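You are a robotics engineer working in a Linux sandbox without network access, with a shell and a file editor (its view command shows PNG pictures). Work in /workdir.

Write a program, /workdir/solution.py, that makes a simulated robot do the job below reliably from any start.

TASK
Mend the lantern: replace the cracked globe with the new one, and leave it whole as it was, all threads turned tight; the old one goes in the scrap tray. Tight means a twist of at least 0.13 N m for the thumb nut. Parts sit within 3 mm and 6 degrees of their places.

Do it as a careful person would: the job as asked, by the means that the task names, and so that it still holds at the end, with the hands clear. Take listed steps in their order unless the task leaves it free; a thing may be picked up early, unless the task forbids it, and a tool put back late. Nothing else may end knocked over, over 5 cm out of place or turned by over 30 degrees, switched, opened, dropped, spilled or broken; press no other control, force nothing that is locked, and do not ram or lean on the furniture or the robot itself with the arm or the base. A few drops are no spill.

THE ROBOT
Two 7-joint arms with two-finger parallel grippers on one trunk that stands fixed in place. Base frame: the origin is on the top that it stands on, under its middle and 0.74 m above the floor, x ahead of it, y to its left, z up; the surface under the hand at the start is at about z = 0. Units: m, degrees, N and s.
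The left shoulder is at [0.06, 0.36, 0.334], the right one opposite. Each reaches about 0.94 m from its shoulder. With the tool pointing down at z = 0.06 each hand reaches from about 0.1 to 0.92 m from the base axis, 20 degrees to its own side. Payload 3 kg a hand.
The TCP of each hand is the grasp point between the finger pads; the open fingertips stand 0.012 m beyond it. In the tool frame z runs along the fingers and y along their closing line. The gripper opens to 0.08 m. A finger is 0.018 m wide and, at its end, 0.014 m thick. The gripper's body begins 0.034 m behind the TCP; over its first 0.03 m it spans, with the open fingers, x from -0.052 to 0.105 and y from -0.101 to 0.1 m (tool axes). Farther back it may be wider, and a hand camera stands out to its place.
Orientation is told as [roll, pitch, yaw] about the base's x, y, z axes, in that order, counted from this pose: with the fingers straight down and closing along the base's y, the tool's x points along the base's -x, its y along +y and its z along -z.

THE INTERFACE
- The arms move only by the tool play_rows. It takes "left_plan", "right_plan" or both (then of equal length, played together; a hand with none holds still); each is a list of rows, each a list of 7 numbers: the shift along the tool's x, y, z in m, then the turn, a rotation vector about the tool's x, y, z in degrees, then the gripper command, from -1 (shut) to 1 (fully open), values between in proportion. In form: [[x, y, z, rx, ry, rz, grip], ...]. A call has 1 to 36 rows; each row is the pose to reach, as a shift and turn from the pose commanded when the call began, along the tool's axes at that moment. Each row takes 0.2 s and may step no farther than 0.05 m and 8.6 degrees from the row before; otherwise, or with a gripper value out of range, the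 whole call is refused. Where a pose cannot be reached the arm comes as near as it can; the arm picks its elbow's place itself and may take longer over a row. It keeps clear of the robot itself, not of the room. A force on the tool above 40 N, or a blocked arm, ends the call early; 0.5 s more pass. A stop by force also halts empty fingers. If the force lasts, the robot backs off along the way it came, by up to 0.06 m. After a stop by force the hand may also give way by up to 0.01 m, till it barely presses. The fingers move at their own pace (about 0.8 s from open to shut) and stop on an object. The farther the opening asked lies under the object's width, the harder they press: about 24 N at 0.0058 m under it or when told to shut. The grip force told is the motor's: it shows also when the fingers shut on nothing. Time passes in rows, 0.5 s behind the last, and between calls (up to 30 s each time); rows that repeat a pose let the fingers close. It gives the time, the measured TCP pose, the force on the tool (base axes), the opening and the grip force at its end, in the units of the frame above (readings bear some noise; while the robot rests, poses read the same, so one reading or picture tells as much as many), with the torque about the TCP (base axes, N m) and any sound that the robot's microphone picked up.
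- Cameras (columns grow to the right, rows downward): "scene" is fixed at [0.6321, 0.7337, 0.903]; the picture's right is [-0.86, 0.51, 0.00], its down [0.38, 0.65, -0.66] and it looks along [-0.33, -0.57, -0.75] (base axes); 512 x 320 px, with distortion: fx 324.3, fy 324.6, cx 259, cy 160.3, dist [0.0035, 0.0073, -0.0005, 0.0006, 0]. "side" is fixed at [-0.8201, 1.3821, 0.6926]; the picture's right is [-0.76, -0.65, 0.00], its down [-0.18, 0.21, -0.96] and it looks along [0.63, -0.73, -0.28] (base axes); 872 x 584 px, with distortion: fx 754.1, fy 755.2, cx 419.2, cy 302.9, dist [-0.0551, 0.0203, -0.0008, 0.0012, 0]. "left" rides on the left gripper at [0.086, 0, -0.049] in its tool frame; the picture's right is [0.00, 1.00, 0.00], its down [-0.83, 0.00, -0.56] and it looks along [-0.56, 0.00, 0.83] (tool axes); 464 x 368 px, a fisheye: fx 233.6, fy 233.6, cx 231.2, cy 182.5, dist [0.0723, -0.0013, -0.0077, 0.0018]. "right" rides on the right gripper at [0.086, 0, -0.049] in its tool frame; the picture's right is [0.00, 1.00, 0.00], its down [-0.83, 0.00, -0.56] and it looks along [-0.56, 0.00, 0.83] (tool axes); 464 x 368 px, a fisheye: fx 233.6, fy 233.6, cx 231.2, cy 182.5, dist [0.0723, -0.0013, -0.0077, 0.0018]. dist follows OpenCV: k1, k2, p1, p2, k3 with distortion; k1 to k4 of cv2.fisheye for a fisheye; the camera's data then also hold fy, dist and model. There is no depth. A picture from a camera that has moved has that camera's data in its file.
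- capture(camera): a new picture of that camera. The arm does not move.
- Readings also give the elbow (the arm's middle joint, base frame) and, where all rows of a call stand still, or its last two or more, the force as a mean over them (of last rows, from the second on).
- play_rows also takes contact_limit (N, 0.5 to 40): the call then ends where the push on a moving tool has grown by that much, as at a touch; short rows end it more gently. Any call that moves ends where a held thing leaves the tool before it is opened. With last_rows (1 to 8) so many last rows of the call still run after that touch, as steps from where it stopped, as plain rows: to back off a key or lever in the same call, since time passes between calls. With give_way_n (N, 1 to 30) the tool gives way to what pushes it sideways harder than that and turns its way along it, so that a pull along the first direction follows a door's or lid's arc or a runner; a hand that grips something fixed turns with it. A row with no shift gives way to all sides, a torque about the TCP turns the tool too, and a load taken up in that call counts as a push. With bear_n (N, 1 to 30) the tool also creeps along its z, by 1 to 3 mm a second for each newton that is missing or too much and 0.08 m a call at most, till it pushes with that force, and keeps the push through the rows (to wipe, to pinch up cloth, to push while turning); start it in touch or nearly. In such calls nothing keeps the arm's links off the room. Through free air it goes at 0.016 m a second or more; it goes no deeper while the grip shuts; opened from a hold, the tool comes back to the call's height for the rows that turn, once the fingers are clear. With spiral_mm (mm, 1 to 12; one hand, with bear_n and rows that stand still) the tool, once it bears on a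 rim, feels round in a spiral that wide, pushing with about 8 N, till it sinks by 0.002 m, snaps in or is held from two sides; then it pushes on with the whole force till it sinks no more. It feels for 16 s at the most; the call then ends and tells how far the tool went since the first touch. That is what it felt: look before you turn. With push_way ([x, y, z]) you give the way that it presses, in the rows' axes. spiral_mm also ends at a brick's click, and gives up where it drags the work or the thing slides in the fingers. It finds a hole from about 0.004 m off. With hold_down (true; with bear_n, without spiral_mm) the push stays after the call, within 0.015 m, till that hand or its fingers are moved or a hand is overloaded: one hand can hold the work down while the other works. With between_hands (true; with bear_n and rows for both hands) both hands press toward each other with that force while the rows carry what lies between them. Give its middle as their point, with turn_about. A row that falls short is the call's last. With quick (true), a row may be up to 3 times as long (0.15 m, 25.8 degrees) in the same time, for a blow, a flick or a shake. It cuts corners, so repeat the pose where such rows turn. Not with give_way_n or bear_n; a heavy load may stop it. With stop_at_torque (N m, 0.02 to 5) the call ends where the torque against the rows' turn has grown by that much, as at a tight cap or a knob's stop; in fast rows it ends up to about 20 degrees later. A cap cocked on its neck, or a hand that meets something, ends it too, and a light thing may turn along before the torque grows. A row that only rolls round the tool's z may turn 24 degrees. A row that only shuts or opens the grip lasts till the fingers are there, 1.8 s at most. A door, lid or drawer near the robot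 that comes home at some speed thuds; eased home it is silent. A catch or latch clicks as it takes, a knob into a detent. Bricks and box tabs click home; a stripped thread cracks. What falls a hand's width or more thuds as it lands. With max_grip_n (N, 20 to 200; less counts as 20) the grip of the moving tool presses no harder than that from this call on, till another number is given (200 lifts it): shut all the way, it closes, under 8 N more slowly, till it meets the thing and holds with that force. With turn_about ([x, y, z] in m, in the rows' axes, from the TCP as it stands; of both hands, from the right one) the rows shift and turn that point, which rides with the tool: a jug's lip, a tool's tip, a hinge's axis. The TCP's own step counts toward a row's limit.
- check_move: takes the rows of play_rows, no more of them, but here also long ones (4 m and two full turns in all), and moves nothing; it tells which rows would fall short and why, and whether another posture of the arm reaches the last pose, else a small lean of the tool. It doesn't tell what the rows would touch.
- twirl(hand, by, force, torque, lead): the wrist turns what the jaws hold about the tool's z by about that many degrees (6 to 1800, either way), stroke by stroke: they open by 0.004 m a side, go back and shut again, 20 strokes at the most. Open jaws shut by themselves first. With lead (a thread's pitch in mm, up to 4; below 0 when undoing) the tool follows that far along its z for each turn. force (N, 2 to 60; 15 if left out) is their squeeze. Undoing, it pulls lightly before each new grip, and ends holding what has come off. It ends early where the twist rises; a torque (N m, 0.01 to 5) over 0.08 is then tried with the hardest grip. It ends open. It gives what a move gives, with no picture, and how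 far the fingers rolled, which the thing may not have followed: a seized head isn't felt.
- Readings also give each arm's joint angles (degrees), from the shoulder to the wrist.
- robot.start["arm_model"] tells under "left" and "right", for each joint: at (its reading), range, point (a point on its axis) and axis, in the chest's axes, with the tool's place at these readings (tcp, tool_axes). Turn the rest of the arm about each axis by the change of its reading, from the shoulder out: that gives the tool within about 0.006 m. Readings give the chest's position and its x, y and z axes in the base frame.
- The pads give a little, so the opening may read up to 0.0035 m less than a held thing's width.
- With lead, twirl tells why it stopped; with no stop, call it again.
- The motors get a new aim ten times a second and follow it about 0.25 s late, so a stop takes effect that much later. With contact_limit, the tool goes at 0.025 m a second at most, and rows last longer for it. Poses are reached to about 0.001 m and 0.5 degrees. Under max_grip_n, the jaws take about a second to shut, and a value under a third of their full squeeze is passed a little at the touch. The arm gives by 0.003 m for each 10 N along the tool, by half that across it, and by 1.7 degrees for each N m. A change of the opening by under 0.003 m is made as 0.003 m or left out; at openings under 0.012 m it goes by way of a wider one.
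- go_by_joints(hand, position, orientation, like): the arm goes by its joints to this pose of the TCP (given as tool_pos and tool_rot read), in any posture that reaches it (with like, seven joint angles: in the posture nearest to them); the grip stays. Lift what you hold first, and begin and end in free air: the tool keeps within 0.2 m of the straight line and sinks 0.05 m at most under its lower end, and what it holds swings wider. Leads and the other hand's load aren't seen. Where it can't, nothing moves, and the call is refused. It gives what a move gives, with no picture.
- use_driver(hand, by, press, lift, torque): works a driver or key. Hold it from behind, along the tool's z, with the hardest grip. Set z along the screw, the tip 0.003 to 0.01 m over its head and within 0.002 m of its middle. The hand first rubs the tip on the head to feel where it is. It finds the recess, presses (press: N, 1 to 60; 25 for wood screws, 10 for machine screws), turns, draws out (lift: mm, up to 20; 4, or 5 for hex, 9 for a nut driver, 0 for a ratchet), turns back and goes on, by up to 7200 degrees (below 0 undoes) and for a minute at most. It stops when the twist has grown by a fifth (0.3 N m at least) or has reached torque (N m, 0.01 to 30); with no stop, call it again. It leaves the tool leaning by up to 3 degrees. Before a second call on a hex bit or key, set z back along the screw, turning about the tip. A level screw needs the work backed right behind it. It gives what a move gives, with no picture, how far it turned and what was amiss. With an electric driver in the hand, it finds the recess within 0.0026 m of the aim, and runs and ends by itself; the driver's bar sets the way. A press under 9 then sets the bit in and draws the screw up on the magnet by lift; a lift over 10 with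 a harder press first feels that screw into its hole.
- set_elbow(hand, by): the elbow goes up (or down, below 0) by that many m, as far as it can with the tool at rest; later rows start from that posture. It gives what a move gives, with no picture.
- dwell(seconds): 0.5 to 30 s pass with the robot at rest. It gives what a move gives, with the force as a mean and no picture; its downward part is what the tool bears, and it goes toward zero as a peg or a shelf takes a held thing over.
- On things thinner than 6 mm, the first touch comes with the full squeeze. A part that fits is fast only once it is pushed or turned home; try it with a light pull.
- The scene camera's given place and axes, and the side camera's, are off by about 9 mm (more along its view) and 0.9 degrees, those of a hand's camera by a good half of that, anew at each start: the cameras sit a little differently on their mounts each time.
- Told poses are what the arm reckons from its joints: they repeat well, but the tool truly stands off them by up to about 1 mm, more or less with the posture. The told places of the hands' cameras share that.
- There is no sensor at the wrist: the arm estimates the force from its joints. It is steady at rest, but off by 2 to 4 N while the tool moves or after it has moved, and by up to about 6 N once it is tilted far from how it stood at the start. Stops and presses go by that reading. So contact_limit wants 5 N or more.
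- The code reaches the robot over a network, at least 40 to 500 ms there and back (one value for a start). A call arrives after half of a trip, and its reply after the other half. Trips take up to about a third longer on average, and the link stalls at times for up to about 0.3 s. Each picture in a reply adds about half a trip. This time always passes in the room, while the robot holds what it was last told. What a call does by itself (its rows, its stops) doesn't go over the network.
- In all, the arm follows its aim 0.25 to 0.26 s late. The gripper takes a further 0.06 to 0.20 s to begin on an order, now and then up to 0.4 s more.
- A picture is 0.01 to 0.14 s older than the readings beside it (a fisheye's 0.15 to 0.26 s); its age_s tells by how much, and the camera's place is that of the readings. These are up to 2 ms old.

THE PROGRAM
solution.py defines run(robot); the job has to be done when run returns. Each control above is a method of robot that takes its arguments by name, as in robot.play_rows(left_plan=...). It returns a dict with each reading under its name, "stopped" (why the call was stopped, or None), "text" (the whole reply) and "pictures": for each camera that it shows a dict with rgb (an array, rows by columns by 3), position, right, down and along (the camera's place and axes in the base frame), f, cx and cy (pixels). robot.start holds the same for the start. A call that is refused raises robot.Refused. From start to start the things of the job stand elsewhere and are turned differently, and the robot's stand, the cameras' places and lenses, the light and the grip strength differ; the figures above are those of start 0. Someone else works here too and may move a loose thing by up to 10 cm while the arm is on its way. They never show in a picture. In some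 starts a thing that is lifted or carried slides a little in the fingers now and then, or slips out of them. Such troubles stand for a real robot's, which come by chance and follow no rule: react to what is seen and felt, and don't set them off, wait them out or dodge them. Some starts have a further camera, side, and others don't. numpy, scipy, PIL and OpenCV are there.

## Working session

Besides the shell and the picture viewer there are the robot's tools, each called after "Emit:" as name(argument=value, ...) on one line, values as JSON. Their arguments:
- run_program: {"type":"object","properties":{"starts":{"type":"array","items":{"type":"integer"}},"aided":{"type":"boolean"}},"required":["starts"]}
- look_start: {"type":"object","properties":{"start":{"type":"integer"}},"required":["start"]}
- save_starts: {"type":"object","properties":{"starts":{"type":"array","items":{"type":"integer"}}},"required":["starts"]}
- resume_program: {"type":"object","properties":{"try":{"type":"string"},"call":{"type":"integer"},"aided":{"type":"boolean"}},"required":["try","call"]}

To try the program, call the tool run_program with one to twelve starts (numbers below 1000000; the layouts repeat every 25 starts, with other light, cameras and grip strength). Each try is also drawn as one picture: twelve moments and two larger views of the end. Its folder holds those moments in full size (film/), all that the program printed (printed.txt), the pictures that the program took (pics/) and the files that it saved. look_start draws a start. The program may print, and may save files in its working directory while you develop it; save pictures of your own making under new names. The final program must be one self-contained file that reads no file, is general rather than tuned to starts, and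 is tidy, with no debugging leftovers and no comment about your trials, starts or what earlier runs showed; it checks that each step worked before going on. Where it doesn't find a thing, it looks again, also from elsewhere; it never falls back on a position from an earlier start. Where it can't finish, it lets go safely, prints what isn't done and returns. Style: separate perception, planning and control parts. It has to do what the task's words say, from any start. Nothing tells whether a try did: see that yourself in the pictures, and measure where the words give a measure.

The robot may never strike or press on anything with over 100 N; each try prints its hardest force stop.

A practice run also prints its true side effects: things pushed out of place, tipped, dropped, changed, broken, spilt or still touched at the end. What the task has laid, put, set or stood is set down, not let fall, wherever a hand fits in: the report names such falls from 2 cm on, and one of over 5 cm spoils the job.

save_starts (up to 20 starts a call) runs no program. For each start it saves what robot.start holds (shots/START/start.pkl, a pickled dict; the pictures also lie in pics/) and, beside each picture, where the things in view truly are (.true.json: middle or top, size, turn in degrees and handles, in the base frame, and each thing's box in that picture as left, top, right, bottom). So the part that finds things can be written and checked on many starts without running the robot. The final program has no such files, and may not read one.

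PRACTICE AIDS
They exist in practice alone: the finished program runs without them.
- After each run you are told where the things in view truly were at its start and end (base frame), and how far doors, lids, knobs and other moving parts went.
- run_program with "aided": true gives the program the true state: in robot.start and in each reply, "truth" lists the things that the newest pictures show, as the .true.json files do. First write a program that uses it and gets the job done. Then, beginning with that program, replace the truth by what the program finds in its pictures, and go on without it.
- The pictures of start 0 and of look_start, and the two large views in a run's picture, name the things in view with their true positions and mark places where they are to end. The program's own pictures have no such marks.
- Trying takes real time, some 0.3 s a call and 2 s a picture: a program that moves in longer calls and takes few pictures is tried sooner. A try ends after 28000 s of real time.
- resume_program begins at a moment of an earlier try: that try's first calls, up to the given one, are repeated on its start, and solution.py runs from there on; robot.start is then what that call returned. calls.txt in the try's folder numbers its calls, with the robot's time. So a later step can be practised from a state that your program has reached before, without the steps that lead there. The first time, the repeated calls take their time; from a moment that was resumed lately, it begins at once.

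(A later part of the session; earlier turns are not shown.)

```bash
cd /workdir && cat src/50_control.py src/52_thread.py src/60_job.py
```

```text
# ---------------------------------------------------------------- control

class Arm:
    """One arm of the robot: its readings, and moves in the base frame."""

    def __init__(self, robot, hand):
        self.robot, self.hand = robot, hand
        self.grip, self.tilt = 1., 0.
        self.read(robot.start)
        self.aim = self.point, self.axes

    def read(self, reply):
        self.point = np.array(reply[self.hand + '_tool_pos'])
        self.axes = Rotation.from_euler('xyz', reply[self.hand + '_tool_rot'], degrees=True).as_matrix() @ FINGERS_DOWN
        self.joints = np.array(reply[self.hand + '_joint angles'])
        self.force = np.array(reply[self.hand + '_contact_force'])
        self.torque = np.array(reply[self.hand + '_torque'])
        self.opening = reply[self.hand + '_opening']
        self.stopped = reply.get('stopped') or ('out of reach' in reply['text'] and 'the pose is out of reach')

    @property
    def heading(self):
        return heading_of(self.aim[1])

    def call(self, control, aim=None, **arguments):
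        """Use one of the robot's controls. aim is the pose that it should end at, if that is known."""
        try:
            reply = getattr(self.robot, control)(**arguments)
        except self.robot.Refused as refusal:
            raise Trouble(f'{control} was refused: {refusal}') from None
        self.read(reply)
        arrived = (aim and not self.stopped and np.linalg.norm(aim[0] - self.point) < 0.006
                   and np.linalg.norm(aim[1] - self.axes) < 0.04)
        self.aim = aim if arrived else (self.point, self.axes)
        if control == 'go_by_joints' or abs(tilt_of(self.aim[1]) - self.tilt) > 4:
            self.tilt = tilt_of(self.aim[1])
        return reply

    def play(self, poses, **options):
        """Go through these poses, one a row. Tells whether all were played."""
        for first in range(0, len(poses), 36):
            (origin, axes), some = self.aim, poses[first:first + 36]
            rows = [[*(axes.T @ (point - origin)), *Rotation.from_matrix(axes.T @ turned).as_rotvec(degrees=True), self.grip]
                    for point, turned in some]
            self.call('play_rows', some[-1], **{self.hand + '_plan': np.round(rows, 6).tolist()}, **options)
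            if self.stopped:
                return False
        return True

    def path(self, stops, step):
        """Poses along straight lines through the stops. Each is a point with the turn and the pitch up to there."""
        poses = [self.aim]
        for *point, turn, pitch in stops:
            origin, axes = poses[-1]
            self.tilt += pitch
            lean = Rotation.from_matrix(tool_axes(heading_of(axes), self.tilt) @ axes.T)
            count = int(max(np.linalg.norm(point - origin) / step, np.hypot(turn, np.degrees(lean.magnitude())) / 8)) + 1
            if len(stops) == 1 or count > 1 or turn or np.linalg.norm(point - origin) > 0.001:
                poses += [(origin + share * (point - origin),
                           (Rotation.from_euler('z', share * turn, degrees=True) * lean ** share).as_matrix() @ axes)
                          for share in np.arange(1, count + 1) / count]
        return poses[1:]

    def line(self, point, turn=0., step=0.03):
        return self.path([(*point, turn, 0)], step)

    def move_through(self, stops, step=0.04):
        """Move through free air."""
        if not self.play(self.path(stops, step)) or np.linalg.norm(self.point - stops[-1][:3]) > 0.006:
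            raise Trouble(f'the {self.hand} hand did not get there: {self.stopped}')

    def move(self, point, turn=0., step=0.03):
        self.move_through([(*point, turn, 0)], step)

    def feel(self, point, step, limit):
        """Move slowly till a touch. Tells whether the point was reached."""
        return self.play(self.line(point, step=step), contact_limit=limit)

    def settle(self, point):
        """Take out what the joints' friction leaves between the aim and the tool."""
        for _ in range(2):
            if np.linalg.norm(point - self.point) > 0.0005:
                self.play(self.line(self.aim[0] + point - self.point))

        letting_go = self.grip == -1 and opening > 0
        self.grip = float(np.clip(opening / 0.04 - 1, -1, 1))
        self.play([self.aim])
        if letting_go:
            self.aim = self.point, self.aim[1]

    def shut_on(self, part, grasp):
        width = grasp.width or part.width
        self.set_grip(OPEN * (grasp.ajar < width))
        if self.stopped or abs(self.opening - width) > 0.003:
            raise Trouble(f'the fingers did not get the {part.name}')

    def open_to(self, opening):
        if abs(self.opening - opening) > 0.003:
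            self.set_grip(opening)

    def withdraw(self, opening):
        """Let go with this opening, and go up into free air."""
        self.open_to(opening)
        if self.point[2] < ENTRY_HEIGHT - 0.005:
            self.feel(entry_point(self.aim[0] + LOOK_RISE * UP), 0.005, 15)
        self.open_to(OPEN)

    def go(self, postures):
        """Go through these postures by the joints, in steps so short that the arm keeps to the straight way."""
        for start, goal in zip([self.joints] + postures, postures):
            count = int(np.ceil(np.abs(goal - start).max() / 40 - 0.02))
            for share in np.arange(1, count + 1) / max(count, 1):
                joints = start + share * (goal - start)
                point, axes = tool_pose(self.hand, joints)
                angles = Rotation.from_matrix(axes @ FINGERS_DOWN).as_euler('xyz', degrees=True)
                self.call('go_by_joints', (point, axes), hand=self.hand, position=point.tolist(),
                          orientation=angles.tolist(), like=joints.tolist())
                astray = np.linalg.norm(np.subtract(*arm_balls(self.hand, [joints, self.joints])[0][:, 9:]), axis=1).max()
                if self.stopped or astray > 0.06:
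                    raise Trouble(f'the {self.hand} arm did not get to its posture: {self.stopped}')

    def roll(self, turn):
        """Turn the upright tool on the spot, in long steps."""
        point, axes = self.aim
        turns = np.linspace(0, turn, int(abs(turn) / 22) + 2)[1:]
        if not self.play([(point, axes @ Rotation.from_euler('z', -angle, degrees=True).as_matrix()) for angle in turns]):
            raise Trouble(f'the {self.hand} hand could not turn: {self.stopped}')

    def seek_hole(self):
        """Bear down lightly and feel round till the held part sinks."""
        self.play([self.aim] * 3, bear_n=7, spiral_mm=5, push_way=(self.aim[1].T @ -UP).tolist())

    def capture(self):
        """A picture from the hand's camera, taken once the arm is at rest."""
        time.sleep(0.3)
        return self.robot.capture(camera=self.hand)['pictures'][self.hand]


OFF_THREAD = THREAD + 240   # so far from its seat the nut is surely free
TIGHT = 0.13                # N m
REGRIP = NUT.width + 0.016  # the opening between two strokes


class Thread:
    """Turns the thumb nut stroke by stroke, and counts how far it is from its seat."""

    def __init__(self, handler):
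        self.handler = handler
        self.undone, self.tight = 0., True
        self.arm = self.swing = self.first = self.slack = self.home = None

    def foot(self):
        """Where the nut's foot is on the rod."""
        return self.handler.world.feet[LANTERN] + (NUT.seat + LEAD * np.clip(self.undone, 0, THREAD)) * UP

    def approach(self):
        """Bring the fingers round the nut, and find the headings between which the hand can roll there."""
        handler = self.handler
        plan = next(filter(None, (handler.planner(slack).turning() for slack in SLACKS)), None)
        if plan is None:
            raise Trouble('there is no way to turn the thumb nut')
        self.arm = arm = handler.approach(NUT, plan)
        for self.slack in SLACKS:
            ways, there = handler.present(arm, self.slack), handler.world.stack(NUT)
            self.swing = [arm.heading + ways.free_turn(sense, skip=there) for sense in (-1, 1)]
            if self.span() >= LEAST_SWING * self.slack:
                break
        else:
            raise Trouble('there is no room to turn the thumb nut')
        self.first = arm.heading
        arm.set_grip(REGRIP)
        self.home = self.foot()

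    def span(self):
        return self.swing[1] - self.swing[0]

    def heading(self):
        """The hand's heading, counted as in the swing."""
        return self.first + wrapped(self.arm.heading - self.first)

    def leave(self):
        self.arm.roll(self.first - self.heading())
        self.handler.leave(self.arm, NUT, NUT.fit)

    def wind_up(self, turn):
        """Bring the open fingers to a heading from which they can make this turn, and centre them on the nut.

        The arm's posture creeps from stroke to stroke. Once that has used up half of its room, the hand comes anew.
        The lantern creeps toward the side on which the hand is off centre, so the hand aims a little against its drift.
        """
        ways, there = self.handler.present(self.arm, self.slack / 2), self.handler.world.stack(NUT)
        if not all(len(ways.follow(ways['point'], end - self.heading(), skip=there)) for end in self.swing):
            self.leave()
            self.approach()
        arm = self.arm
        if not self.swing[0] - 2 <= self.heading() + turn <= self.swing[1] + 2:
            arm.roll(self.swing[int(turn < 0)] - self.heading())
        self.handler.check_place(arm, NUT, whole=False)
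        drift = (self.foot() - self.home) * LEVEL
        point = grasp_point(self.foot() - np.clip(0.2 * drift, -0.002, 0.002), 0., NUT.fit)
        arm.move(point)
        arm.settle(point)

    def stroke(self, turn, pressed=False):
        """Turn the nut, against the clock for turn > 0, and let go of it. Gives the twist that was left in the hand.

        A pressed stroke bears on the nut, so that the lantern stays put under a firm twist.
        """
        self.wind_up(turn)
        arm = self.arm
        arm.shut_on(NUT, NUT.fit)
        if pressed:
            arm.play(arm.line(arm.aim[0] - 0.003 * UP))
            arm.play(arm.line(arm.aim[0] - 0.001 * UP, turn))
        else:
            if turn < 0:
                arm.play(arm.line(arm.aim[0] - 0.001 * UP))
            arm.roll(turn)
        twist = arm.torque[2]
        arm.set_grip(REGRIP)
        self.undone += turn
        self.handler.world.feet[NUT] = self.foot()
        return (arm.torque[2] - twist) * np.sign(turn)

    def undo(self):
        """Loosen the nut, and run it up till it lies free on the rod's end."""
        self.approach()
        self.tight, twists = False, []
        while len(twists) < 4 or (len(twists) < 12 and max(twists[-2:]) > 0.1):
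            twists.append(self.stroke(20, pressed=True))
        while self.undone < OFF_THREAD:
            self.stroke(min(self.span(), OFF_THREAD - self.undone + 10))
        self.leave()

    def tighten(self):
        """Run the nut down till shortly before its seat, then feel for the seat and tighten in short strokes.

        A single reading of the twist may come out too low, so several firm ones have to add up.
        """
        self.approach()
        while self.undone > 100:
            self.stroke(-min(self.span(), self.undone - 90))
        twists = []
        while not self.tight:
            if self.undone < -720:
                raise Trouble('the thumb nut does not get tight')
            twists.append(self.stroke(-8 if twists else -18, pressed=True))
            if twists[0] < 0.07 or (len(twists) > 2 and max(twists[1:]) < 0.05):
                twists = []
            firm = [twist for twist in twists if twist > 0.06]
            self.tight = len(twists) > 2 and max(twists) > TIGHT and (sum(firm) > 0.45 or len(twists) > 7)
        self.leave()


# ---------------------------------------------------------------- the job

SYMMETRY = {GUARD: 90, HOOD: 30}    # turns that leave a part as it was
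MOST_STEPS, MOST_TROUBLES = 70, 15


class Job:
    """The steps of the job. Each is chosen by where the parts are, so that a failed one is taken up again."""

    def __init__(self, robot):
        self.handler = Handler(robot)
        self.thread = Thread(self.handler)
        self.spots = None
        self.in_the_way = False    # whether the new globe has to go to another spot first

    @property
    def world(self):
        return self.handler.world

    def on_lantern(self, part):
        return part in self.world.stack(LANTERN)

    def seat(self, part):
        return self.thread.foot() if part is NUT else self.world.feet[LANTERN] + part.seat * UP

    def look_over(self):
        self.handler.survey()
        self.spots = self.handler.planner().share_out_table(self.handler.postures())
        place = self.world.feet[NEW_GLOBE]
        self.in_the_way = np.linalg.norm(self.spots.get(NEW_GLOBE, place) - place) > 0.001

    def make_room(self):
        self.park(NEW_GLOBE, NEW_GLOBE.loose)
        self.in_the_way = False

    def stage(self, part, grasps, goal):
        """Move a part to a spot from which it can be taken to the goal."""
        for slack in SLACKS:
            spots = self.handler.planner(slack).spots_in_reach(part, grasps, goal, self.world.free_spots(part))
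            if self.handler.move_part(part, part.loose, spots):
                return
        raise Trouble(f'there is no way to move the {part.name}')

    def park(self, part, grasps):
        """Move a part to the spot that is kept for it, or else to any free one. Tells whether there was a way."""
        free = self.world.free_spots(part)
        kept = [spot for spot in free if part in self.spots and np.linalg.norm(spot - self.spots[part]) < 0.022]
        return self.handler.move_part(part, grasps, kept, slacks=SLACKS[:2]) or self.handler.move_part(part, grasps, free)

    def take_off(self, part):
        if part is NUT:
            self.thread.undone -= 720    # should it not come off, it is undone some more
        if not self.park(part, [part.fit]):
            if self.on_lantern(NEW_GLOBE):
                raise Trouble(f'there is no way to take off the {part.name}')
            self.stage(NEW_GLOBE, [NEW_GLOBE.fit], self.seat(NEW_GLOBE))

    def stand_up(self, part):
        fall = FALLS[part]
        if self.on_lantern(part):
            self.take_off(part)
        elif not ((self.handler.turn_over(part, *fall.rights) if fall.lean == 180 else self.park(part, fall.rights))
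                  or self.park(part, fall.shifts)):
            raise Trouble(f'there is no way to stand the {part.name} up')

    def fit(self, part):
        if part is NUT:
            self.thread.undone = THREAD
        move, goal = self.handler.move_part, self.seat(part)
        turns = ANY_TURN[(ANY_TURN + self.handler.turned[part]) % SYMMETRY.get(part, 15) == 0]
        if part is REFLECTOR and OLD_GLOBE not in self.world.stack(part):
            top = self.world.feet[OLD_GLOBE] + (REFLECTOR.seat - OLD_GLOBE.seat) * UP
            if not move(part, part.loose, [top]):
                raise Trouble('there is no way to take up the reflector')
        elif not (move(part, [part.fit], [goal], turns, SLACKS[:2]) or move(part, [part.fit], [goal])):
            self.stage(part, [part.fit], goal)

    def scrap(self):
        self.handler.missing = [TRAY]
        self.handler.seek()
        goal = self.world.feet[TRAY] + TRAY_FLOOR * UP
        if not self.handler.move_part(OLD_GLOBE, OLD_GLOBE.loose, [goal]):
            self.stage(OLD_GLOBE, OLD_GLOBE.loose, goal)

    def steps_left(self):
        """What is still to be done, in its order: each step in words and as a function."""
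        handler, steps = self.handler, []
        if self.spots is None:
            return [('find the things and mend the lantern', self.look_over)]
        if handler.load:
            return [(f'put down the {handler.load.part.name}', handler.put_away)]
        if handler.missing:
            steps.append((f'look for the {handler.missing[0].name}', handler.seek))
        steps += [(f'stand the {part.name} up', partial(self.stand_up, part)) for part in self.world.lying
                  if not (part is OLD_GLOBE and TRAY in self.world.stack(part) and self.on_lantern(REFLECTOR))]
        if self.in_the_way:
            steps.append(('move the new globe aside', self.make_room))
        old = self.on_lantern(OLD_GLOBE)
        if old and self.on_lantern(NUT) and self.thread.undone < OFF_THREAD:
            steps.append(('undo the thumb nut', self.thread.undo))
        steps += [(f'take off the {part.name}', partial(self.take_off, part))
                  for part in (NUT, HOOD, GUARD, OLD_GLOBE) if old and self.on_lantern(part)]
        for part in (NEW_GLOBE, REFLECTOR, OLD_GLOBE, GUARD, HOOD, NUT):
            if part is OLD_GLOBE and TRAY not in self.world.stack(part):
                steps.append(('put the cracked globe in the tray', self.scrap))
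            if part is not OLD_GLOBE and (old or not self.on_lantern(part)):
                steps.append((f'put on the {part.name}', partial(self.fit, part)))
        if old or not self.thread.tight:
            steps.append(('tighten the thumb nut', self.thread.tighten))
        return steps

    def run(self):
        troubles = 0
        for _ in range(MOST_STEPS):
            steps = self.steps_left()
            if not steps or troubles == MOST_TROUBLES:
                break
            words, step = steps[0]
            print(words)
            try:
                step()
            except Trouble as trouble:
                print(f'  {trouble}')
                troubles += 1
                self.handler.recover()
        left = [words for words, _ in self.steps_left()]
        self.handler.finish()
        print('Not done: ' + '; '.join(left) if left else 'The lantern is mended.')


def run(robot):
    Job(robot).run()
```

```bash
cd /workdir && cat src/51_handler.py
```

```text
# Views of the table for the right hand, mirrored for the left: the camera's place, the hand's heading.
SURVEY = (((0.38, -0.45, 0.56), 180.), ((0.60, -0.28, 0.56), 90.), ((0.32, -0.12, 0.56), 150.), ((0.28, 0.10, 0.54), 100.))
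MEETING = np.array([0.42, 0., 0.42])    # where one hand passes a part to the other
AROUND = grid(0.132, 0.004)     # the shifts by which a thing may have been moved


@dataclass
class Load:
    """What a hand has hold of."""
    arm: Arm
    part: Part
    grasp: Grasp
    stack: dict     # the feet of the part and its riders, from the part's foot
    places: list    # where it came from, and where it was to go

    def foot(self):
        """Where the part's foot is, if it has not slid."""
        return self.arm.point - grasp_point(0, self.arm.heading, self.grasp)

    def gone(self):
        return abs(self.arm.opening - (self.grasp.width or self.part.width)) > 0.005 or 'left the tool' in str(self.arm.stopped)


class Handler:
    """Looks at parts and moves them, and keeps track of where they are."""

    def __init__(self, robot):
        self.arms = {hand: Arm(robot, hand) for hand in HANDS}
        self.random = np.random.default_rng(0)
        unknown = np.all([np.linalg.norm(map_points() - ARM_FOOT * m, axis=-1) > 0.19 for m in MIRROR.values()], 0)
        self.world = World(TALL * unknown, unknown)
        self.sight = self.first_edges = None
        self.load = None
        self.missing = []                                # things that are not known to be at their places
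        self.turned = dict.fromkeys(WHOLE + (NEW_GLOBE,), 0.)
        self.attempt, self.failed = None, []             # parts with their plans

    def planner(self, slack=1.):
        return Planner(self.world, self.random, slack, self.failed)

    def postures(self):
        return {hand: arm.joints for hand, arm in self.arms.items()}

    def present(self, arm, slack):
        """The arm as it stands, as the one way to go on from."""
        return Ways(self.world, arm.hand, slack, joints=arm.joints[None], point=arm.aim[0][None],
                    heading=np.array([arm.heading]), tilt=np.array([arm.tilt]))

    # Moves that keep clear of what is known

    def by_joints(self, arm, goal):
        route = self.planner().route(arm.hand, arm.joints, goal, idle=self.arms[other(arm.hand)].joints)
        if route is None:
            raise Trouble(f'there is no way for the {arm.hand} arm')
        arm.go(route)

    def rest(self, arm):
        if np.abs(arm.joints - self.world.rest(arm.hand)).max() > 6:
            self.by_joints(arm, self.world.rest(arm.hand))

    def travel(self, arm, goal):
        """Put the other arm out of the way and take this one to a posture."""
        self.rest(self.arms[other(arm.hand)])
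        self.by_joints(arm, goal)

    def check_way(self, arm, point, turn=0., **check):
        if not len(self.present(arm, 0.02).follow(point[None], turn, **check)):
            raise Trouble(f'the way of the {arm.hand} hand is not free')

    def glide(self, arm, point, turn=0., step=0.03, **check):
        """Move the tool along a straight line."""
        self.check_way(arm, point, turn, **check)
        arm.move(point, turn, step)

    # Looking

    def picture_from(self, arm, points, headings, tilt):
        """A picture from one of these poses of the tool; None if the arm gets to none."""
        ways = self.planner().postures(arm.hand, points, headings, tilt, 200)
        for joints in ways.best(3, np.abs(ways['joints'] - arm.joints).max(1) / 40)['joints']:
            try:
                self.travel(arm, joints)
                return arm.capture()
            except Trouble as trouble:
                print(f'  {trouble}')
        return None

    def look_round(self, scatter):
        """Views of the whole table, from about the usual places."""
        pictures = {hand: [] for hand in HANDS}
        for hand in HANDS[::-1]:
            for place, heading in SURVEY:
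                heading *= MIRROR[hand][1]
                place = place * MIRROR[hand] + self.random.uniform(-scatter, scatter, 3) * LEVEL
                point = place - tool_axes(heading, CAMERA_TILT) @ CAMERA
                picture = self.picture_from(self.arms[hand], [point], [heading], CAMERA_TILT)
                pictures[hand] += [picture] if picture else []
        if not (self.sight or all(pictures.values())):
            raise Trouble('the hands cannot look over the table')
        self.sight = self.sight or Sight(pictures)
        return [self.sight.view(hand, picture) for hand, some in pictures.items() for picture in some]

    def survey(self):
        """Find the lantern, the tray and the new globe, and map all else."""
        for arm in self.arms.values():
            arm.move(np.append(arm.point[:2], 0.48))
        views = []
        for scatter in (0., 0.08, 0.15):
            views += self.look_round(scatter)
            top, feet = table_top(views), {}
            for stack in ({part: part.seat * UP for part in WHOLE}, {TRAY: 0 * UP}, {NEW_GLOBE: 0 * UP}):
                shift = self.sight.search(views, stack, top, feet.items())
                if shift is None:
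                    print(f'  the {next(iter(stack)).name} is not to be seen')
                    break
                feet |= shifted(stack, shift)
            else:
                self.world = World(clutter_heights(views, top, feet), top).changed(feet)
                self.first_edges = edge_density(views, feet.items())
                return
        raise Trouble('not all things of the job are to be seen')

    def look(self, arm):
        return self.sight.view(arm.hand, arm.capture(), arm.opening)

    def look_down(self, place):
        """Views of a place from above, from two sides. There are fewer where no hand gets there."""
        views, headings = [], np.arange(0., 360., 30)
        for aside, height in ((0., 0.26), (0.1, 0.3), (0.15, 0.4)):
            for arm in sorted(self.arms.values(), key=lambda arm: np.linalg.norm(arm.point - place)):
                while len(views) < 2:
                    picture = self.picture_from(arm, place * LEVEL + height * UP + aside * level(headings), headings, 0.)
                    if picture is None:
                        break
                    views.append(self.sight.view(arm.hand, picture))
                    headings = headings[np.abs(wrapped(headings - arm.heading)) > 80]
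        return views

    def locate(self, view, thing, whole=True):
        """Correct the place of a thing and of all on the same spot. Gives those that the view does not show."""
        if thing in self.world.lying:
            return [] if self.confirm([view], thing, self.world.feet[thing]) else [thing]
        spot = self.world.stack(thing)
        stack = {part: foot for part, foot in spot.items() if part not in self.world.lying}
        shift = self.sight.find([view], stack, AROUND, self.world.others(spot))
        if shift is None:
            return [part for part in stack if not part.fit][:1] or list(stack)
        self.world.feet |= shifted(spot, shift * LEVEL)
        top = max(stack, key=lambda part: stack[part][2] + part.height * (part is not ROD))
        return [top] if whole and top.fit and len(stack) > 1 and not self.sight.shows(view, shifted(stack, shift), top) else []

    def check_place(self, arm, thing, whole=True):
        """See that a thing is about where it should be, and correct its place."""
        before = self.world.feet[thing]
        self.missing = self.locate(self.look(arm), thing, whole)
        if self.missing:
            raise Trouble(f'the {self.missing[0].name} is not to be seen')
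        if np.linalg.norm(self.world.feet[thing] - before) > 0.02:
            raise Trouble(f'the {thing.name} has been moved')

    # Finding what is missing

    def poses(self, views, part, places, grain):
        """How the part may rest at these places of the table, or on what is near them, the likeliest first."""
        feet, others = self.world.feet, self.world.others(self.missing + [part])
        bare, free, fall, found = [view.without(others) for view in views], places[apart(places, others)], FALLS[part], []
        for looks, lean in ((part, 0), (fall.looks, fall.lean)):
            found += self.sight.find_fallen(bare, looks, free, lean, grain)
        base = {REFLECTOR: OLD_GLOBE, HOOD: None, NUT: None}.get(part, LANTERN)
        if base and base not in self.world.lying and np.linalg.norm(places - feet[base] * LEVEL, axis=1).min(initial=1) < 0.03:
            seat = feet[base] + (part.seat - base.seat) * UP
            places = np.concatenate([seat + grid(0.021, 0.003) + rise * UP for rise in (0, 0.008)])
            for lean in (0, 10):
                found += self.sight.find_fallen(views, part, places, lean, grain)
        least = RESTS[part] if grain == 'fine' else 0.2
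        return [pose for score, pose in sorted(found, key=lambda entry: -entry[0]) if score > least]

    def confirm(self, views, part, place):
        """Note how the part rests, if these close views show it near the place."""
        world = self.world
        poses = views and self.poses(views, part, place * LEVEL + grid(0.045 if part is GUARD else 0.03, 0.003), 'fine')
        if not poses:
            return False
        place, (heading, lean) = poses[0][:3], poses[0][3:]
        world.lying.pop(part, None)
        if place[2] > 0.03:
            world.feet[part] = place + (part.fit.height - part.height / 2) * np.sin(np.radians(lean)) * level(heading)
        else:
            world.feet[part] = place * LEVEL + TRAY_FLOOR * UP * (TRAY in world.things_at(place))
        if lean > 45 or LANTERN in world.things_at(place):
            world.lying[part] = heading, FALLS[part].lean
        return True

    def trace(self, views, thing):
        """Search the views for a thing, and take a closer look where it seems to be. Tells whether it is there."""
        world, seen = self.world, []
        if not thing.fit:
            stack = shifted(world.stack(thing), -world.feet[thing])
            shift = self.sight.search(views, stack, world.open, world.others(stack))
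            world.feet |= {} if shift is None else shifted(stack, shift)
            return shift is not None
        if thing is GUARD:    # from afar its wires only show as edges where there were none
            news = (edge_density(views, world.others(self.missing)) - self.first_edges) * world.open
            places = map_points().reshape(-1, 3)[np.argsort(-news, axis=None)]
        else:
            places = [pose[:3] for pose in self.poses(views, thing, covered(views, world.open), 'coarse')]
        for place in places:
            if len(seen) < 3 and all(np.linalg.norm((place - before)[:2]) > 2 * thing.radius for before in seen):
                seen.append(place)
                if self.confirm(self.look_down(place), thing, place):
                    return True
        return False

    def seek(self):
        """Look for the first thing that is missing: from above its last place, then all over the table."""
        thing, place = self.missing[0], self.world.feet[self.missing[0]]
        views, stack = self.look_down(place), self.world.stack(thing)
        if views and thing not in self.world.lying and (len(stack) > 1 or not thing.fit) and not self.locate(views[0], thing):
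            self.missing = [part for part in self.missing if part not in stack]
        elif (thing.fit and self.confirm(views, thing, place)
              or any(self.trace(self.look_round(scatter), thing) for scatter in (0., 0.1))):
            self.missing.remove(thing)
        else:
            raise Trouble(f'the {thing.name} is nowhere to be seen')

    # Taking

    def close_in(self, arm, entry, thing, grasp, rise=0.):
        """Go to a posture over a thing, down to where the hand looks at it, and correct its place.

        The grasp is that of a part whose foot is so far above the thing's.
        """
        self.travel(arm, entry)
        if arm.point[2] > look_point(self.world.feet[thing] + rise * UP, arm.heading, grasp)[2] + 0.03:
            self.check_place(arm, thing, whole=False)
            self.glide(arm, look_point(self.world.feet[thing] + rise * UP, arm.heading, grasp), skip=self.world.stack(thing))
        self.check_place(arm, thing)

    def approach(self, part, plan):
        """Bring the open fingers round the part. Gives the arm."""
        arm, grasp, feet = self.arms[plan.hand], plan.grasp, self.world.feet
        there, lie, turn = self.world.stack(part), self.world.lying.get(part), 0.
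        self.attempt = part, plan
        self.close_in(arm, plan.entry, part, grasp)
        if grasp.put:
            heading, lean = self.world.lying.get(part, (0, 0))
            turn = (heading - lie[0] + 90) % 180 - 90 if lean == 90 else wrapped(heading - lie[0]) * (lean < 180)
            if lean != lie[1] or abs(turn) > 20:
                raise Trouble(f'the {part.name} lies otherwise than it seemed')
        point, above = (place(feet[part], arm.heading + turn, grasp) for place in (grasp_point, look_point))
        self.check_way(arm, point, turn, skip=there)
        arm.open_to(grasp.ajar)
        arm.move(point + 0.7 * (above - point), turn)
        if not (arm.feel(point, 0.005, 12) or np.linalg.norm(arm.point - point) < 0.003):
            raise Trouble(f'the fingers met something on their way to the {part.name}')
        arm.settle(point)
        return arm

    def take(self, part, plan):
        arm, world = self.approach(part, plan), self.world
        arm.shut_on(part, plan.grasp)
        foot = world.feet[part]
        self.load = Load(arm, part, plan.grasp, {thing: world.feet.pop(thing) - foot for thing in world.riders(part)}, [foot])
        for thing in self.load.stack:
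            world.lying.pop(thing, None)

    def way_on(self, goals, turns):
        """The best way to take the load to one of the goals, or None."""
        load = self.load
        world = self.world.changed(shifted(load.stack, load.foot()))
        for slack in (*SLACKS, 0.1) if len(goals) else ():
            ways = Planner(world, self.random, slack).carry_ways(self.present(load.arm, slack), load.part, load.grasp,
                                                                 np.array(goals), np.array(turns), 500)
            if len(ways):
                return ways.best(1, ways['effort']).first()
        return None

    def check_load(self):
        if self.load.gone():
            raise Trouble(f'the {self.load.part.name} has slipped out of the fingers')

    def draw_off(self, point):
        """Lift the load off the rod, and see at first that the lantern stays behind."""
        arm, part = self.load.arm, self.load.part
        start = arm.aim[0]
        free = arm.feel(start + 0.014 * UP, 0.005, 12)
        self.check_load()
        if not free or part is NUT and self.sight.raised(self.look(arm).without([(NUT, self.load.foot())]), self.world.stack(LANTERN)):
            arm.move(start, step=0.002)
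            raise Trouble(f'the {part.name} does not come off')
        self.check_load()
        arm.move(point)

    # Placing

    def right_load(self):
        """See how the load sits in the fingers. If it has slid, allow for that. Tells whether it had."""
        load, arm = self.load, self.load.arm
        foot = load.foot()
        shift, lean = self.sight.hold(self.look(arm), shifted(load.stack, foot))
        if np.linalg.norm(shift * [1, 1, 1.5]) < 0.003 and abs(lean) < 3:
            return False
        self.glide(arm, arm.aim[0] + 0.008 * UP, step=0.01, skip=self.world.things_at(foot))
        arm.tilt -= lean
        load.grasp = Grasp(arm.tilt, load.grasp.height - shift[2], load.grasp.short + shift @ level(arm.heading))
        return True

    def sink(self, goal, meeting):
        """Lower the load till it is borne, slowly where it meets the lantern or its goal. Gives the gap that is left."""
        arm, rise = self.load.arm, self.load.grasp.height
        stages = ((meeting, 0.005), (meeting - 0.012, 0.002), (goal[2] + 0.004, 0.005))
        stages = [(height, step, 12) for height, step in stages if height > goal[2] + 0.003] + [(goal[2] - 0.006, 0.0008, 8)]
        for height, step, limit in stages:
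            if height + rise < arm.aim[0][2] - 0.0005:
                arrived = arm.feel(np.append(arm.aim[0][:2], height + rise), step, limit)
                self.check_load()
                if not arrived:
                    return self.load.foot()[2] - goal[2]
        raise Trouble(f'nothing bears the {self.load.part.name}')

    def lower(self, goal, beneath):
        """Set the load on its goal. Where it stops short, see whether it has slid, or else feel for the hole."""
        load, arm, gaps = self.load, self.load.arm, [1.]
        fits = any(thing is not TRAY for thing in beneath)
        meeting = load.part.meets + 0.004 if LANTERN in beneath else goal[2] + 0.012 * fits
        moved = fits
        for _ in range(6):
            if moved:
                point = grasp_point(np.append(goal[:2], load.foot()[2]), arm.heading, load.grasp)
                self.glide(arm, point, step=0.005, skip=beneath)
                arm.settle(point)
            gaps.append(self.sink(goal, meeting))
            if gaps[-1] < 0.003 or not fits and gaps[-2] - 0.002 < gaps[-1] < 0.025:
                return
            moved = fits and self.right_load()
            if fits and not moved and load.foot()[2] < meeting:
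                arm.seek_hole()
        raise Trouble(f'the {load.part.name} does not go down')

    def leave(self, arm, part, grasp):
        """Let go of a part, see that it stands where it should, and go up."""
        there = self.world.stack(part)
        arm.set_grip(grasp.ajar)
        self.glide(arm, look_point(self.world.feet[part], arm.heading, grasp), skip=there)
        arm.open_to(OPEN)
        if part not in self.missing:
            self.check_place(arm, part)
        self.glide(arm, entry_point(arm.aim[0]), skip=there)

    def carry(self, way):
        """Take the load to its goal, set it there and let go. A part that was tipped has to be looked for anew."""
        load, goal, stops = self.load, way['goal'], way['stops']
        tipped, beneath = load.grasp.put, self.world.things_at(goal)
        load.places.append(goal)
        if LANTERN in self.world.things_at(load.foot()):
            self.draw_off(stops[1, :3])
            stops = stops[2:]
        load.grasp = load.grasp.put or load.grasp
        self.turned[load.part] += way['turn']
        load.arm.move_through(stops)
        self.lower(goal, beneath)
        self.world.feet |= shifted(load.stack, goal)
        self.load, self.missing = None, [load.part] if tipped else []
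        self.leave(load.arm, load.part, load.grasp)

    def move_part(self, part, grasps, goals, turns=ANY_TURN, slacks=SLACKS):
        """Take a part to one of the goals. Tells whether there was a way.

        Each hand has its own small error, so the one that is to fit a part first looks for itself at what it goes on.
        """
        plan = next(filter(None, (self.planner(slack).transfer(part, grasps, goals, self.postures(), turns) for slack in slacks)), None)
        if plan is None:
            return False
        arm, feet, goal = self.arms[plan.hand], self.world.feet, plan.goal
        for base in [thing for thing in self.world.things_at(goal) if thing not in (TRAY, part)][:1]:
            self.attempt = part, plan
            self.close_in(arm, plan.exit, base, plan.grasp, goal[2] - feet[base][2])
            self.glide(arm, entry_point(arm.aim[0]), skip=self.world.stack(base))
            goal, goals = np.append(feet[base][:2], goal[2]), []
        self.take(part, plan)
        way = self.way_on([goal], turns) or self.way_on([goal, *goals], ANY_TURN)
        if way is None:
            raise Trouble(f'there is no way on for the {part.name}')
        self.carry(way)
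        return True

    def pass_on(self):
        """Hold the load out sideways, and let the other hand take it by the far end, with the fingers crossed."""
        load, planner = self.load, self.planner()
        giver, taker, top = load.arm, self.arms[other(load.arm.hand)], load.part.loose[0]
        heading = 90 * MIRROR[giver.hand][1]
        along = tool_axes(heading, 92.)[:, 2]
        meet = MEETING + (load.grasp.height + top.height - load.part.height) * along
        offer, ready = (planner.postures(arm.hand, [point], [towards], tilt, 300)
                        for arm, point, towards, tilt in ((giver, MEETING, heading, 92), (taker, meet + 0.09 * along, -heading, 88)))
        offer, ready = (ways.best(1, np.abs(ways['joints'] - REST).max(1) / 100)['joints'][0] for ways in (offer, ready))
        self.travel(giver, offer + np.eye(7)[6] * (90 if offer[6] < -45 else -90))
        self.check_load()
        self.by_joints(taker, ready)
        meet += giver.point - MEETING
        taker.move(meet + 0.04 * along)
        taker.feel(meet, 0.005, 12)
        taker.shut_on(load.part, top)
        self.load = replace(load, arm=taker, grasp=top)
        giver.set_grip(load.grasp.ajar)
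        giver.move(giver.aim[0] - 0.09 * along, step=0.01)
        giver.open_to(OPEN)
        self.rest(giver)
        self.check_load()

    def turn_over(self, part, grasp):
        """Lift a part that lies upside down, and bring it into the other hand the right way up. Tells whether there was a way."""
        plan = next(filter(None, (self.planner(slack).lifting(part, grasp) for slack in SLACKS)), None)
        if plan is None:
            return False
        self.take(part, plan)
        arm = self.load.arm
        arm.move(entry_point(arm.aim[0]))
        try:
            self.pass_on()
        except Trouble:
            if self.load.arm is arm and not self.load.gone():
                self.arms[other(arm.hand)].open_to(OPEN)
                self.travel(arm, plan.entry)
            raise
        return True

    # After a trouble

    def put_away(self):
        """Set the load down where it came from, or else on any free spot."""
        origin = self.load.places[0]
        back = [origin] * (LANTERN not in self.world.things_at(origin))
        way = self.way_on(back, ANY_TURN) or self.way_on(self.world.free_spots(self.load.part), ANY_TURN)
        if way is None:
            raise Trouble(f'there is no way to put the {self.load.part.name} down')
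        self.carry(way)

    def recover(self):
        """Account for a load that has slipped out or has not left its place, and get empty hands into free air."""
        load = self.load
        if self.attempt and not (load and load.gone()):
            self.failed.append(self.attempt)
        if load and (load.gone() or np.linalg.norm(load.foot() - load.places[0]) < 0.003):
            under = [place for place in load.places if np.linalg.norm((load.foot() - place) * LEVEL) < 0.035]
            self.world.feet |= shifted(load.stack, under[0] if under else load.foot() * LEVEL)
            self.load, self.missing = None, list(load.stack)
        opening, self.attempt = self.attempt[1].grasp.ajar if self.attempt else OPEN, None
        for arm in () if self.load else self.arms.values():
            with suppress(Trouble):
                arm.withdraw(opening)

    def finish(self):
        """Set down what is still held, and take the hands out of the way."""
        if self.load:
            with suppress(Trouble):
                self.load.arm.feel(self.load.arm.aim[0] - (self.load.foot()[2] + 0.006) * UP, 0.002, 8)
            self.load = None
            self.recover()
        for arm in self.arms.values():
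            with suppress(Trouble):
                self.rest(arm)
```

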